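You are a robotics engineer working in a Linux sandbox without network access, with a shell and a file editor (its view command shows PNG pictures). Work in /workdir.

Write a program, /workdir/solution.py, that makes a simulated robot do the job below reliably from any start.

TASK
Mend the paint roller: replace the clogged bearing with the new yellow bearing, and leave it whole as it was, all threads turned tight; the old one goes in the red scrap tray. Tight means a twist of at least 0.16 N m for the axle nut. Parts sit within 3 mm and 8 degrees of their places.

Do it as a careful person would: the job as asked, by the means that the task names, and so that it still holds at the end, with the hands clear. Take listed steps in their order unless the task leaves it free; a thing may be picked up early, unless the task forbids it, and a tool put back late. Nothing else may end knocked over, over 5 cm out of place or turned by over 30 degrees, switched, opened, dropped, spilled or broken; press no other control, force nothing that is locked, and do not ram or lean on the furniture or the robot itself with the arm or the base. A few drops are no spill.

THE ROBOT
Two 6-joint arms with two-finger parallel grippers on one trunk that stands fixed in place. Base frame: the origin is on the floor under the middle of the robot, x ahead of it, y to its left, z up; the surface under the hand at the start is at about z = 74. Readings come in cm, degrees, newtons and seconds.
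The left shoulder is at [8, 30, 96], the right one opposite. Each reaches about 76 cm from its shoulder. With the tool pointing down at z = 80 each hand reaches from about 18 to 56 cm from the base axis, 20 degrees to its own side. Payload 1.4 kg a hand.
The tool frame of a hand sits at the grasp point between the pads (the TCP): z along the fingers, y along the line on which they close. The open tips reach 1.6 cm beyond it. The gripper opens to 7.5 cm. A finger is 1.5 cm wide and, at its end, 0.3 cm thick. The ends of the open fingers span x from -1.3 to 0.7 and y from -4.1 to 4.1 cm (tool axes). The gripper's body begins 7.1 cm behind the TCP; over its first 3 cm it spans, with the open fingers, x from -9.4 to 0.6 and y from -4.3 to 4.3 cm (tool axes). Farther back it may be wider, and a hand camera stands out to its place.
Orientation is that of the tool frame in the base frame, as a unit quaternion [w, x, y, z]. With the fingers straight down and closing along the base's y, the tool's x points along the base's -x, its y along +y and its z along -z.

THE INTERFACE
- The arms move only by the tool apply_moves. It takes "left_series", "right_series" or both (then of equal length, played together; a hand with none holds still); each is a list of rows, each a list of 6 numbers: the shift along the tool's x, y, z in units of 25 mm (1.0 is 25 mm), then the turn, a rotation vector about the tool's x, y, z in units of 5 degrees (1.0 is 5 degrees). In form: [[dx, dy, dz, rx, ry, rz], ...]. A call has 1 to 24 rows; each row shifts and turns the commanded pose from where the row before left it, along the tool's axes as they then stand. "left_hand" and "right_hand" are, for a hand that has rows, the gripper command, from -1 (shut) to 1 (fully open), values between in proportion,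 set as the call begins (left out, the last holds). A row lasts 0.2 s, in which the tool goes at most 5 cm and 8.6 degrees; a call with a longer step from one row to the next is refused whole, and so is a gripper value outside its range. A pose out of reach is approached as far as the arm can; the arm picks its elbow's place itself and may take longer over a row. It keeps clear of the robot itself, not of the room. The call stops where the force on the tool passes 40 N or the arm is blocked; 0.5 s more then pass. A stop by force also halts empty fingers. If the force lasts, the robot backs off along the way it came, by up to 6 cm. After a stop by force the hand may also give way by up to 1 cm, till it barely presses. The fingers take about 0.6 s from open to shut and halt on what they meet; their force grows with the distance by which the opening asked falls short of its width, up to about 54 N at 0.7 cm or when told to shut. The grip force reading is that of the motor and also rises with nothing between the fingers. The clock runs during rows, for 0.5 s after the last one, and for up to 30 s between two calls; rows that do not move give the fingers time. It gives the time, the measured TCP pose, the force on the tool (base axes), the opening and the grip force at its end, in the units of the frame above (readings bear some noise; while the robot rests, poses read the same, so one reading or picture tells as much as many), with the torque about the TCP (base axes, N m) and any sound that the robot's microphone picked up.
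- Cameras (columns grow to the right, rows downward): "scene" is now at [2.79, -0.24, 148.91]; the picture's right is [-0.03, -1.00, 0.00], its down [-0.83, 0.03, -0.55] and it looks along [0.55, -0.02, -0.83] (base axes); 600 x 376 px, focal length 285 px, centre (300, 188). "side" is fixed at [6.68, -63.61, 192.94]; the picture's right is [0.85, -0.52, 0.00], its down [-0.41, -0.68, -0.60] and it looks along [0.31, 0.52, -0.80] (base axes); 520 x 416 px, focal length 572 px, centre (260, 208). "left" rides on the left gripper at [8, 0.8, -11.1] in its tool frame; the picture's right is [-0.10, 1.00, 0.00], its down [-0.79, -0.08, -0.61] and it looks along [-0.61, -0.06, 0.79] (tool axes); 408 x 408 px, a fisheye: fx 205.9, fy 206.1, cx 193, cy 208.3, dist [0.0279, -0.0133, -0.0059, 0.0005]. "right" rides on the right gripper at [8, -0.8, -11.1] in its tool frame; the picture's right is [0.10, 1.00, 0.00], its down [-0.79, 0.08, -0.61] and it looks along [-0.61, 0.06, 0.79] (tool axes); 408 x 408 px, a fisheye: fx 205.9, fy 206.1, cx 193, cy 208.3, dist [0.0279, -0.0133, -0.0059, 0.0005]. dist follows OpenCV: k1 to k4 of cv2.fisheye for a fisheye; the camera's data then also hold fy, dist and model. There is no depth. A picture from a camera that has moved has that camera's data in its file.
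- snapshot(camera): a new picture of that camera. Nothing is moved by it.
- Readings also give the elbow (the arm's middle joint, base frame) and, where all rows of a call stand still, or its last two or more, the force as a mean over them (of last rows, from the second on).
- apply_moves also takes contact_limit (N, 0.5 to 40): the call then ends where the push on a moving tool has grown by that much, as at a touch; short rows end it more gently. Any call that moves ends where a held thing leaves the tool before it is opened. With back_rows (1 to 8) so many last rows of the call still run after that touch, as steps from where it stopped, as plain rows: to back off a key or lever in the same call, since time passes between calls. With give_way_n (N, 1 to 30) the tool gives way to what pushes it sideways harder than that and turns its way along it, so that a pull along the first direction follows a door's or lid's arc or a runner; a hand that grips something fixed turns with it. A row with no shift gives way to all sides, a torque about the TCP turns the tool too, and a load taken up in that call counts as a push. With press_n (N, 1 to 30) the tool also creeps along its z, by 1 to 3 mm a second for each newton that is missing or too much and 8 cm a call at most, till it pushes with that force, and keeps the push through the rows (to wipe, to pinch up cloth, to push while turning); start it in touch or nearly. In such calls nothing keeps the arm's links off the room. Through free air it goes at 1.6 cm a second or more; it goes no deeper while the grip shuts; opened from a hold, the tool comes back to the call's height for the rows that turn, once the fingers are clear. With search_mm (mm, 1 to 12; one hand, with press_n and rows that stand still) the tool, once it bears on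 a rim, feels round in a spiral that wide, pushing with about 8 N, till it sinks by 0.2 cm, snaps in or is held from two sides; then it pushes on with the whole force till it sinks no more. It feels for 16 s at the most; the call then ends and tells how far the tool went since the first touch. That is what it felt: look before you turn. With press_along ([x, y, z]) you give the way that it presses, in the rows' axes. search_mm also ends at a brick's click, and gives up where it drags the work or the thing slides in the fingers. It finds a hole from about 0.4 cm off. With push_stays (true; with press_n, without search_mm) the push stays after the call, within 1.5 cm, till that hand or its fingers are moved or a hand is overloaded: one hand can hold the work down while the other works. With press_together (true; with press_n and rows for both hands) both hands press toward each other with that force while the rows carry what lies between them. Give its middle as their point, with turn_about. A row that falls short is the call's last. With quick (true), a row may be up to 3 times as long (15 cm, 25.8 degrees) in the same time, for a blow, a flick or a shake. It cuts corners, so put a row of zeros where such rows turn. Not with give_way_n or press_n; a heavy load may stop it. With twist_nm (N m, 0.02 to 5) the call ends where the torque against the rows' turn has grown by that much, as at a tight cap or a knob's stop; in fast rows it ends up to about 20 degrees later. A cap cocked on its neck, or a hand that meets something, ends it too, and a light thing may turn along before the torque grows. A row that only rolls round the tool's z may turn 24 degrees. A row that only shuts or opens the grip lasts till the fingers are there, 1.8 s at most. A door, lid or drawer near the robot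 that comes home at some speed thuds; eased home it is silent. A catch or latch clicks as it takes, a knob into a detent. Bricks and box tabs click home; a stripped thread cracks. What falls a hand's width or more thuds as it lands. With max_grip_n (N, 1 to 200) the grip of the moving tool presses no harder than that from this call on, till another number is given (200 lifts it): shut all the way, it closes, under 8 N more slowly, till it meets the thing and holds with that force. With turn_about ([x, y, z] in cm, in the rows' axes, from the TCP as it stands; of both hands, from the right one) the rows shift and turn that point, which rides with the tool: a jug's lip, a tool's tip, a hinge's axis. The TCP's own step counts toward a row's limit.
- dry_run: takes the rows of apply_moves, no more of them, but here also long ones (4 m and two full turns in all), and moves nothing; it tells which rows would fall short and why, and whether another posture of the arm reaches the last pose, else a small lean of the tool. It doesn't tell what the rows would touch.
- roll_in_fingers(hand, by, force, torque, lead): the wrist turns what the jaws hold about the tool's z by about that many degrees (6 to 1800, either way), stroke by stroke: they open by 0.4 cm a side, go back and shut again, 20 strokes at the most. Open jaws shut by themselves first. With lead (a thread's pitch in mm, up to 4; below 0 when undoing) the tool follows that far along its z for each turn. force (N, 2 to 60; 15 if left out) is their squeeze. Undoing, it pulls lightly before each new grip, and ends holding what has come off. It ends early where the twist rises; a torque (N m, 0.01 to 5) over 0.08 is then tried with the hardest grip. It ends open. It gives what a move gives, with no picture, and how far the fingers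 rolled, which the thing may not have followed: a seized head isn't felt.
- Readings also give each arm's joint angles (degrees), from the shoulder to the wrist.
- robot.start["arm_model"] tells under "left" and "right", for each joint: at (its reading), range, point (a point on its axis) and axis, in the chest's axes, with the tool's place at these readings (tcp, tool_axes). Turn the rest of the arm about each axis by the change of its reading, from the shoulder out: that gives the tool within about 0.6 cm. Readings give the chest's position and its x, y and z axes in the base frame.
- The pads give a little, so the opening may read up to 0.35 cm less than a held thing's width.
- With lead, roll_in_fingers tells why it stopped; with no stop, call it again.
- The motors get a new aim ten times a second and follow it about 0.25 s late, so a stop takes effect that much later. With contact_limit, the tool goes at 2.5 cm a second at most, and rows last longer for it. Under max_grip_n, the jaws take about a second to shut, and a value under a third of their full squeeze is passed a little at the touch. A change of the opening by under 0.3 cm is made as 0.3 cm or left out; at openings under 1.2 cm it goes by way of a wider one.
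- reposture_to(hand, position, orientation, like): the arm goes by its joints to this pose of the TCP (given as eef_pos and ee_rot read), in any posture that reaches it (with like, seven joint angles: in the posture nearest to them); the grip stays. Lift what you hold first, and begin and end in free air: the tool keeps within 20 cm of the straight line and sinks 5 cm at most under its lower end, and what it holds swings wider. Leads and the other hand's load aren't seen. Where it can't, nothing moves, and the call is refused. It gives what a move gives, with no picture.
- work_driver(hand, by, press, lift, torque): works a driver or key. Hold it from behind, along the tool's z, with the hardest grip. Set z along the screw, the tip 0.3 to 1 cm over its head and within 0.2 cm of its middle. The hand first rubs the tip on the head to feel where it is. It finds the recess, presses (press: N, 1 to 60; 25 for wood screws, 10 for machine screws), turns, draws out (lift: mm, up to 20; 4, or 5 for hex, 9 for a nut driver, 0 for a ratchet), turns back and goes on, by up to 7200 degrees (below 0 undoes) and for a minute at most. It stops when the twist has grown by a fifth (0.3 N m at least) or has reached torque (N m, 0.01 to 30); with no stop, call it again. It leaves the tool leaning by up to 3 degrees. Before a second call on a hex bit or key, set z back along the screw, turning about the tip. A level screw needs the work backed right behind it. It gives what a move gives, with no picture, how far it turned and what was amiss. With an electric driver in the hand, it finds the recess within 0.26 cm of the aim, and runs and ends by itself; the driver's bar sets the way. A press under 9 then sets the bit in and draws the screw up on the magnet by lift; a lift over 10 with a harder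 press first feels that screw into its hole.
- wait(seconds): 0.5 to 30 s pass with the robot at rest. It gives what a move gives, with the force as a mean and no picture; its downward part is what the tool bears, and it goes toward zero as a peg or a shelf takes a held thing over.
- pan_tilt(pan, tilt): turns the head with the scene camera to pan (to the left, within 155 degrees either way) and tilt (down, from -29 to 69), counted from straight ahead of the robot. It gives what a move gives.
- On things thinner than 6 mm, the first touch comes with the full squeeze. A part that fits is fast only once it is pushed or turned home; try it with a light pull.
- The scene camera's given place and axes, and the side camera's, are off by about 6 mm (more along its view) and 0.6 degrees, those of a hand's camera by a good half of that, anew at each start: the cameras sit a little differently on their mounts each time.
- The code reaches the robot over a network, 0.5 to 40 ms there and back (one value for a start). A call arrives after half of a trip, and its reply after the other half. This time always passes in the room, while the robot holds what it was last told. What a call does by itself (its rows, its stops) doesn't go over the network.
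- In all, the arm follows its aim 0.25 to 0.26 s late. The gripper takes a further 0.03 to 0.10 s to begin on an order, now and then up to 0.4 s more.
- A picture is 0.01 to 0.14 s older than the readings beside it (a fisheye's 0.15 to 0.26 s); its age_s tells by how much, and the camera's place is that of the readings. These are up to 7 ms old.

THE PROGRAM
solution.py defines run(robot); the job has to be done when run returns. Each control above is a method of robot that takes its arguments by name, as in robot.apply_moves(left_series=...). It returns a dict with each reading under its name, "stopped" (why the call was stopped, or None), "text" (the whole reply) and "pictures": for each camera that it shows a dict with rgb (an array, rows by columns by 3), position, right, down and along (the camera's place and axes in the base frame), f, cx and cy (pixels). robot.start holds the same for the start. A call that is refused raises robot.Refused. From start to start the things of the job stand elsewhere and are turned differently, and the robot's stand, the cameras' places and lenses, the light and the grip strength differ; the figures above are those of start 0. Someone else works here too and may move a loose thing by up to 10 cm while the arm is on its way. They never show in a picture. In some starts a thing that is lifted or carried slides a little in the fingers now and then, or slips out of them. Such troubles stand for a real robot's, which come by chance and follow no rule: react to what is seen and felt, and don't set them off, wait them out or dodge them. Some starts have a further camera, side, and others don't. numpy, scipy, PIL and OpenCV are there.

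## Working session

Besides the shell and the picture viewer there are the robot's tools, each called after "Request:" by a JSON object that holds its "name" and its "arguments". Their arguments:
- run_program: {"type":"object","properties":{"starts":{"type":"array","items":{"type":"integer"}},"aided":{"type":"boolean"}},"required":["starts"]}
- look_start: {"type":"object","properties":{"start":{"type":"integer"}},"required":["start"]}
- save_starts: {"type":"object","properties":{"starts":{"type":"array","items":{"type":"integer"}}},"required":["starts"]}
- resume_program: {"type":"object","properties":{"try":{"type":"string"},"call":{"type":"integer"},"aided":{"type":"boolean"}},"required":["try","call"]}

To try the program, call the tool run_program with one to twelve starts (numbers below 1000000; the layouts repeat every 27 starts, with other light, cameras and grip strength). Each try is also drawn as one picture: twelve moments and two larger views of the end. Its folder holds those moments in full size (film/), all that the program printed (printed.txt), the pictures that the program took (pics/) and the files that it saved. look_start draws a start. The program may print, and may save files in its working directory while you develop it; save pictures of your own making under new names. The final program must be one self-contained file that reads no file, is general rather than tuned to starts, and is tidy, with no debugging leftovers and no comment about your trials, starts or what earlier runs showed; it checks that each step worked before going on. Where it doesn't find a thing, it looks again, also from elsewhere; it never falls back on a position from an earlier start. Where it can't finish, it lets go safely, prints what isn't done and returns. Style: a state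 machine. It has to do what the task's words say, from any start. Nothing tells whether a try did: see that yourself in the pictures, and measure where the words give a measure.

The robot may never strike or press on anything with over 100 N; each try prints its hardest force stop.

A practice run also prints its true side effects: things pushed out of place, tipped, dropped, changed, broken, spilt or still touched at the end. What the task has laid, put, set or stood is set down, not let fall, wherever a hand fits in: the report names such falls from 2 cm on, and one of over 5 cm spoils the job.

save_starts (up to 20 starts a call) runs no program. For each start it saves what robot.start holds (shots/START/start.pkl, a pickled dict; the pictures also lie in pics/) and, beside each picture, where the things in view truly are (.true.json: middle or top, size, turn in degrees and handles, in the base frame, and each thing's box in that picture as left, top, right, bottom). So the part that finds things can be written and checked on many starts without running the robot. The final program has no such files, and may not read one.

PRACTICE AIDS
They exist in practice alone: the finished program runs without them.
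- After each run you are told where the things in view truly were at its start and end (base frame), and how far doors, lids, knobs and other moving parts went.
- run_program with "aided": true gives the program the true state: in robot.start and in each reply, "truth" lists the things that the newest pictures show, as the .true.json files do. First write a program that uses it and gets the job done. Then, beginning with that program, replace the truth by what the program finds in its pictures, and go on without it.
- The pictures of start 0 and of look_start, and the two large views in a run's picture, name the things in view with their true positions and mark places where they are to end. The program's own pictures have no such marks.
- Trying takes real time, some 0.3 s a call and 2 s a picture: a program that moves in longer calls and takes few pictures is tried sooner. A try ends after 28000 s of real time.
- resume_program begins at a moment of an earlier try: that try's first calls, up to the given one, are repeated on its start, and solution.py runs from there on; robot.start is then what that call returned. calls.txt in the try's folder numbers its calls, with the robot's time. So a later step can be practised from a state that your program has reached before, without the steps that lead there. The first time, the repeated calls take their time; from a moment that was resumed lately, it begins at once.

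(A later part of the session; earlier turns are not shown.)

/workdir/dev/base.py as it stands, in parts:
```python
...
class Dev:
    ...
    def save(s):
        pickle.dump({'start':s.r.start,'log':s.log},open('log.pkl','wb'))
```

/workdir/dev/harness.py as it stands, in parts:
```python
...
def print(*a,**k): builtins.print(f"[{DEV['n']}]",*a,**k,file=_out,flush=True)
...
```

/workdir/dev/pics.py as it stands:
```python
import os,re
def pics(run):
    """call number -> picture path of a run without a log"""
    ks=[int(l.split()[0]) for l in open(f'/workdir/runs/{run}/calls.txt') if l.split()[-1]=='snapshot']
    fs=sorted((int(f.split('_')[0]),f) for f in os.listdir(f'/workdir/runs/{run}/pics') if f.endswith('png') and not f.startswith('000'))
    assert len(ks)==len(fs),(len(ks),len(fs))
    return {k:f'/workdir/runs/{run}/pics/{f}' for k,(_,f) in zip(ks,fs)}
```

```bash
cd /workdir && cat > /tmp/m2.py <<'EOF'
import sys; sys.path.insert(0,'/workdir/dev')
from pics import pics
from PIL import Image, ImageDraw
run,a,b,out=sys.argv[1],int(sys.argv[2]),int(sys.argv[3]),sys.argv[4]
P={k:v for k,v in pics(run).items() if a<=k<=b}
W=13; s=120
im=Image.new('RGB',(W*s,((len(P)+W-1)//W)*s))
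for i,(k,f) in enumerate(P.items()):
    c=Image.open(f).convert('RGB').crop((83,100,303,320)).resize((s,s),Image.LANCZOS)
    ImageDraw.Draw(c).text((3,3),f"{k} {f.split('_')[-1][0]}",fill=(255,0,0))
    im.paste(c,((i%W)*s,(i//W)*s))
im.save(out); print(len(P))
EOF
python3 /tmp/m2.py 066_start459 130 640 /tmp/a.png; python3 /tmp/m.py 066_start462 760 860 /tmp/b.png; grep -n reposture runs/066_start459/calls.txt runs/066_start462/calls.txt
```

```text
94
22
runs/066_start459/calls.txt:182:182 331.4 s reposture_to
runs/066_start459/calls.txt:337:337 558.3 s reposture_to
runs/066_start459/calls.txt:729:729 1195.1 s reposture_to
runs/066_start462/calls.txt:718:718 1132.5 s reposture_to
runs/066_start462/calls.txt:795:795 1230.0 s reposture_to
```

```bash
cd /workdir && python3 /tmp/m.py 066_start459 165 215 /tmp/a1.png && python3 /tmp/m.py 066_start459 322 368 /tmp/a2.png && python3 /tmp/m.py 066_start462 782 857 /tmp/a3.png && python3 - <<'EOF'
from PIL import Image
ims=[Image.open(f'/tmp/a{k}.png') for k in (1,2,3)]
W=Image.new('RGB',(1600,sum(i.height+10 for i in ims)),(255,255,255)); y=0
for i in ims: W.paste(i,(0,y)); y+=i.height+10
W.save('/tmp/a.png'); print(W.size)
EOF
```

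```text
13
10
16
(1600, 1230)
```

View /tmp/a.png

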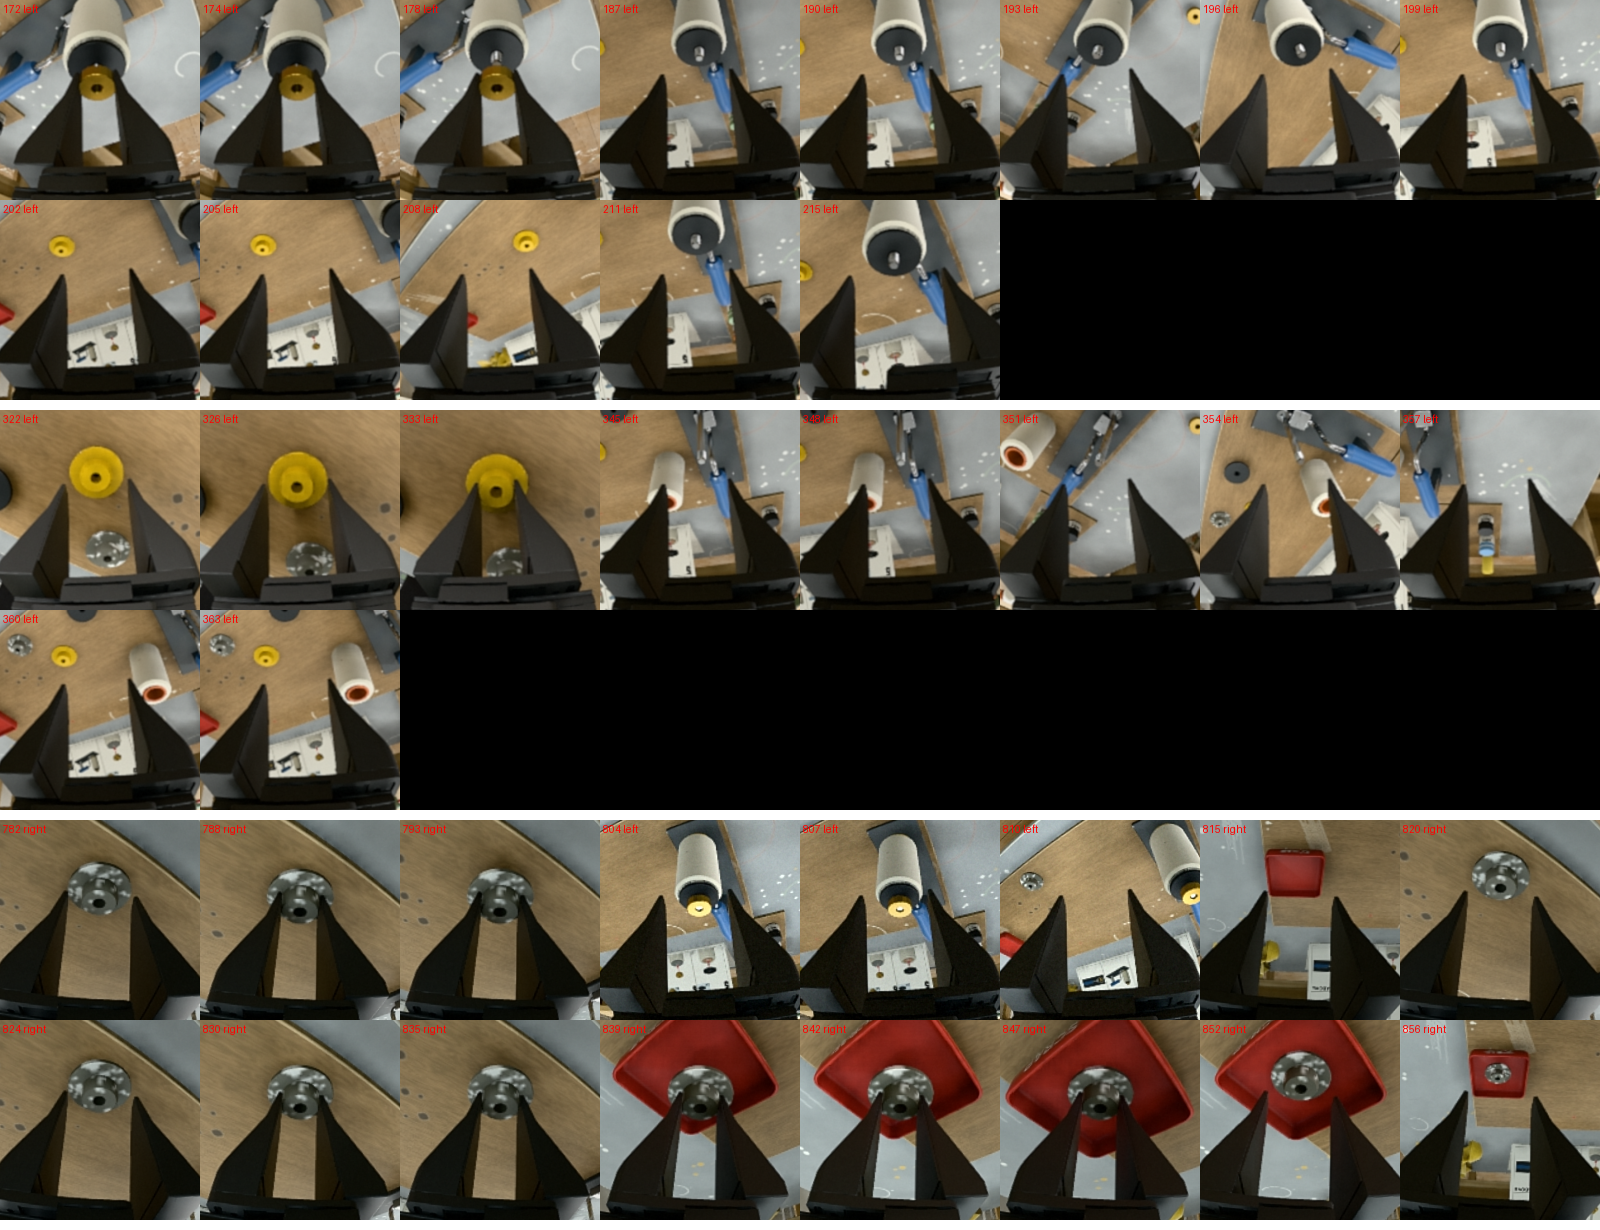

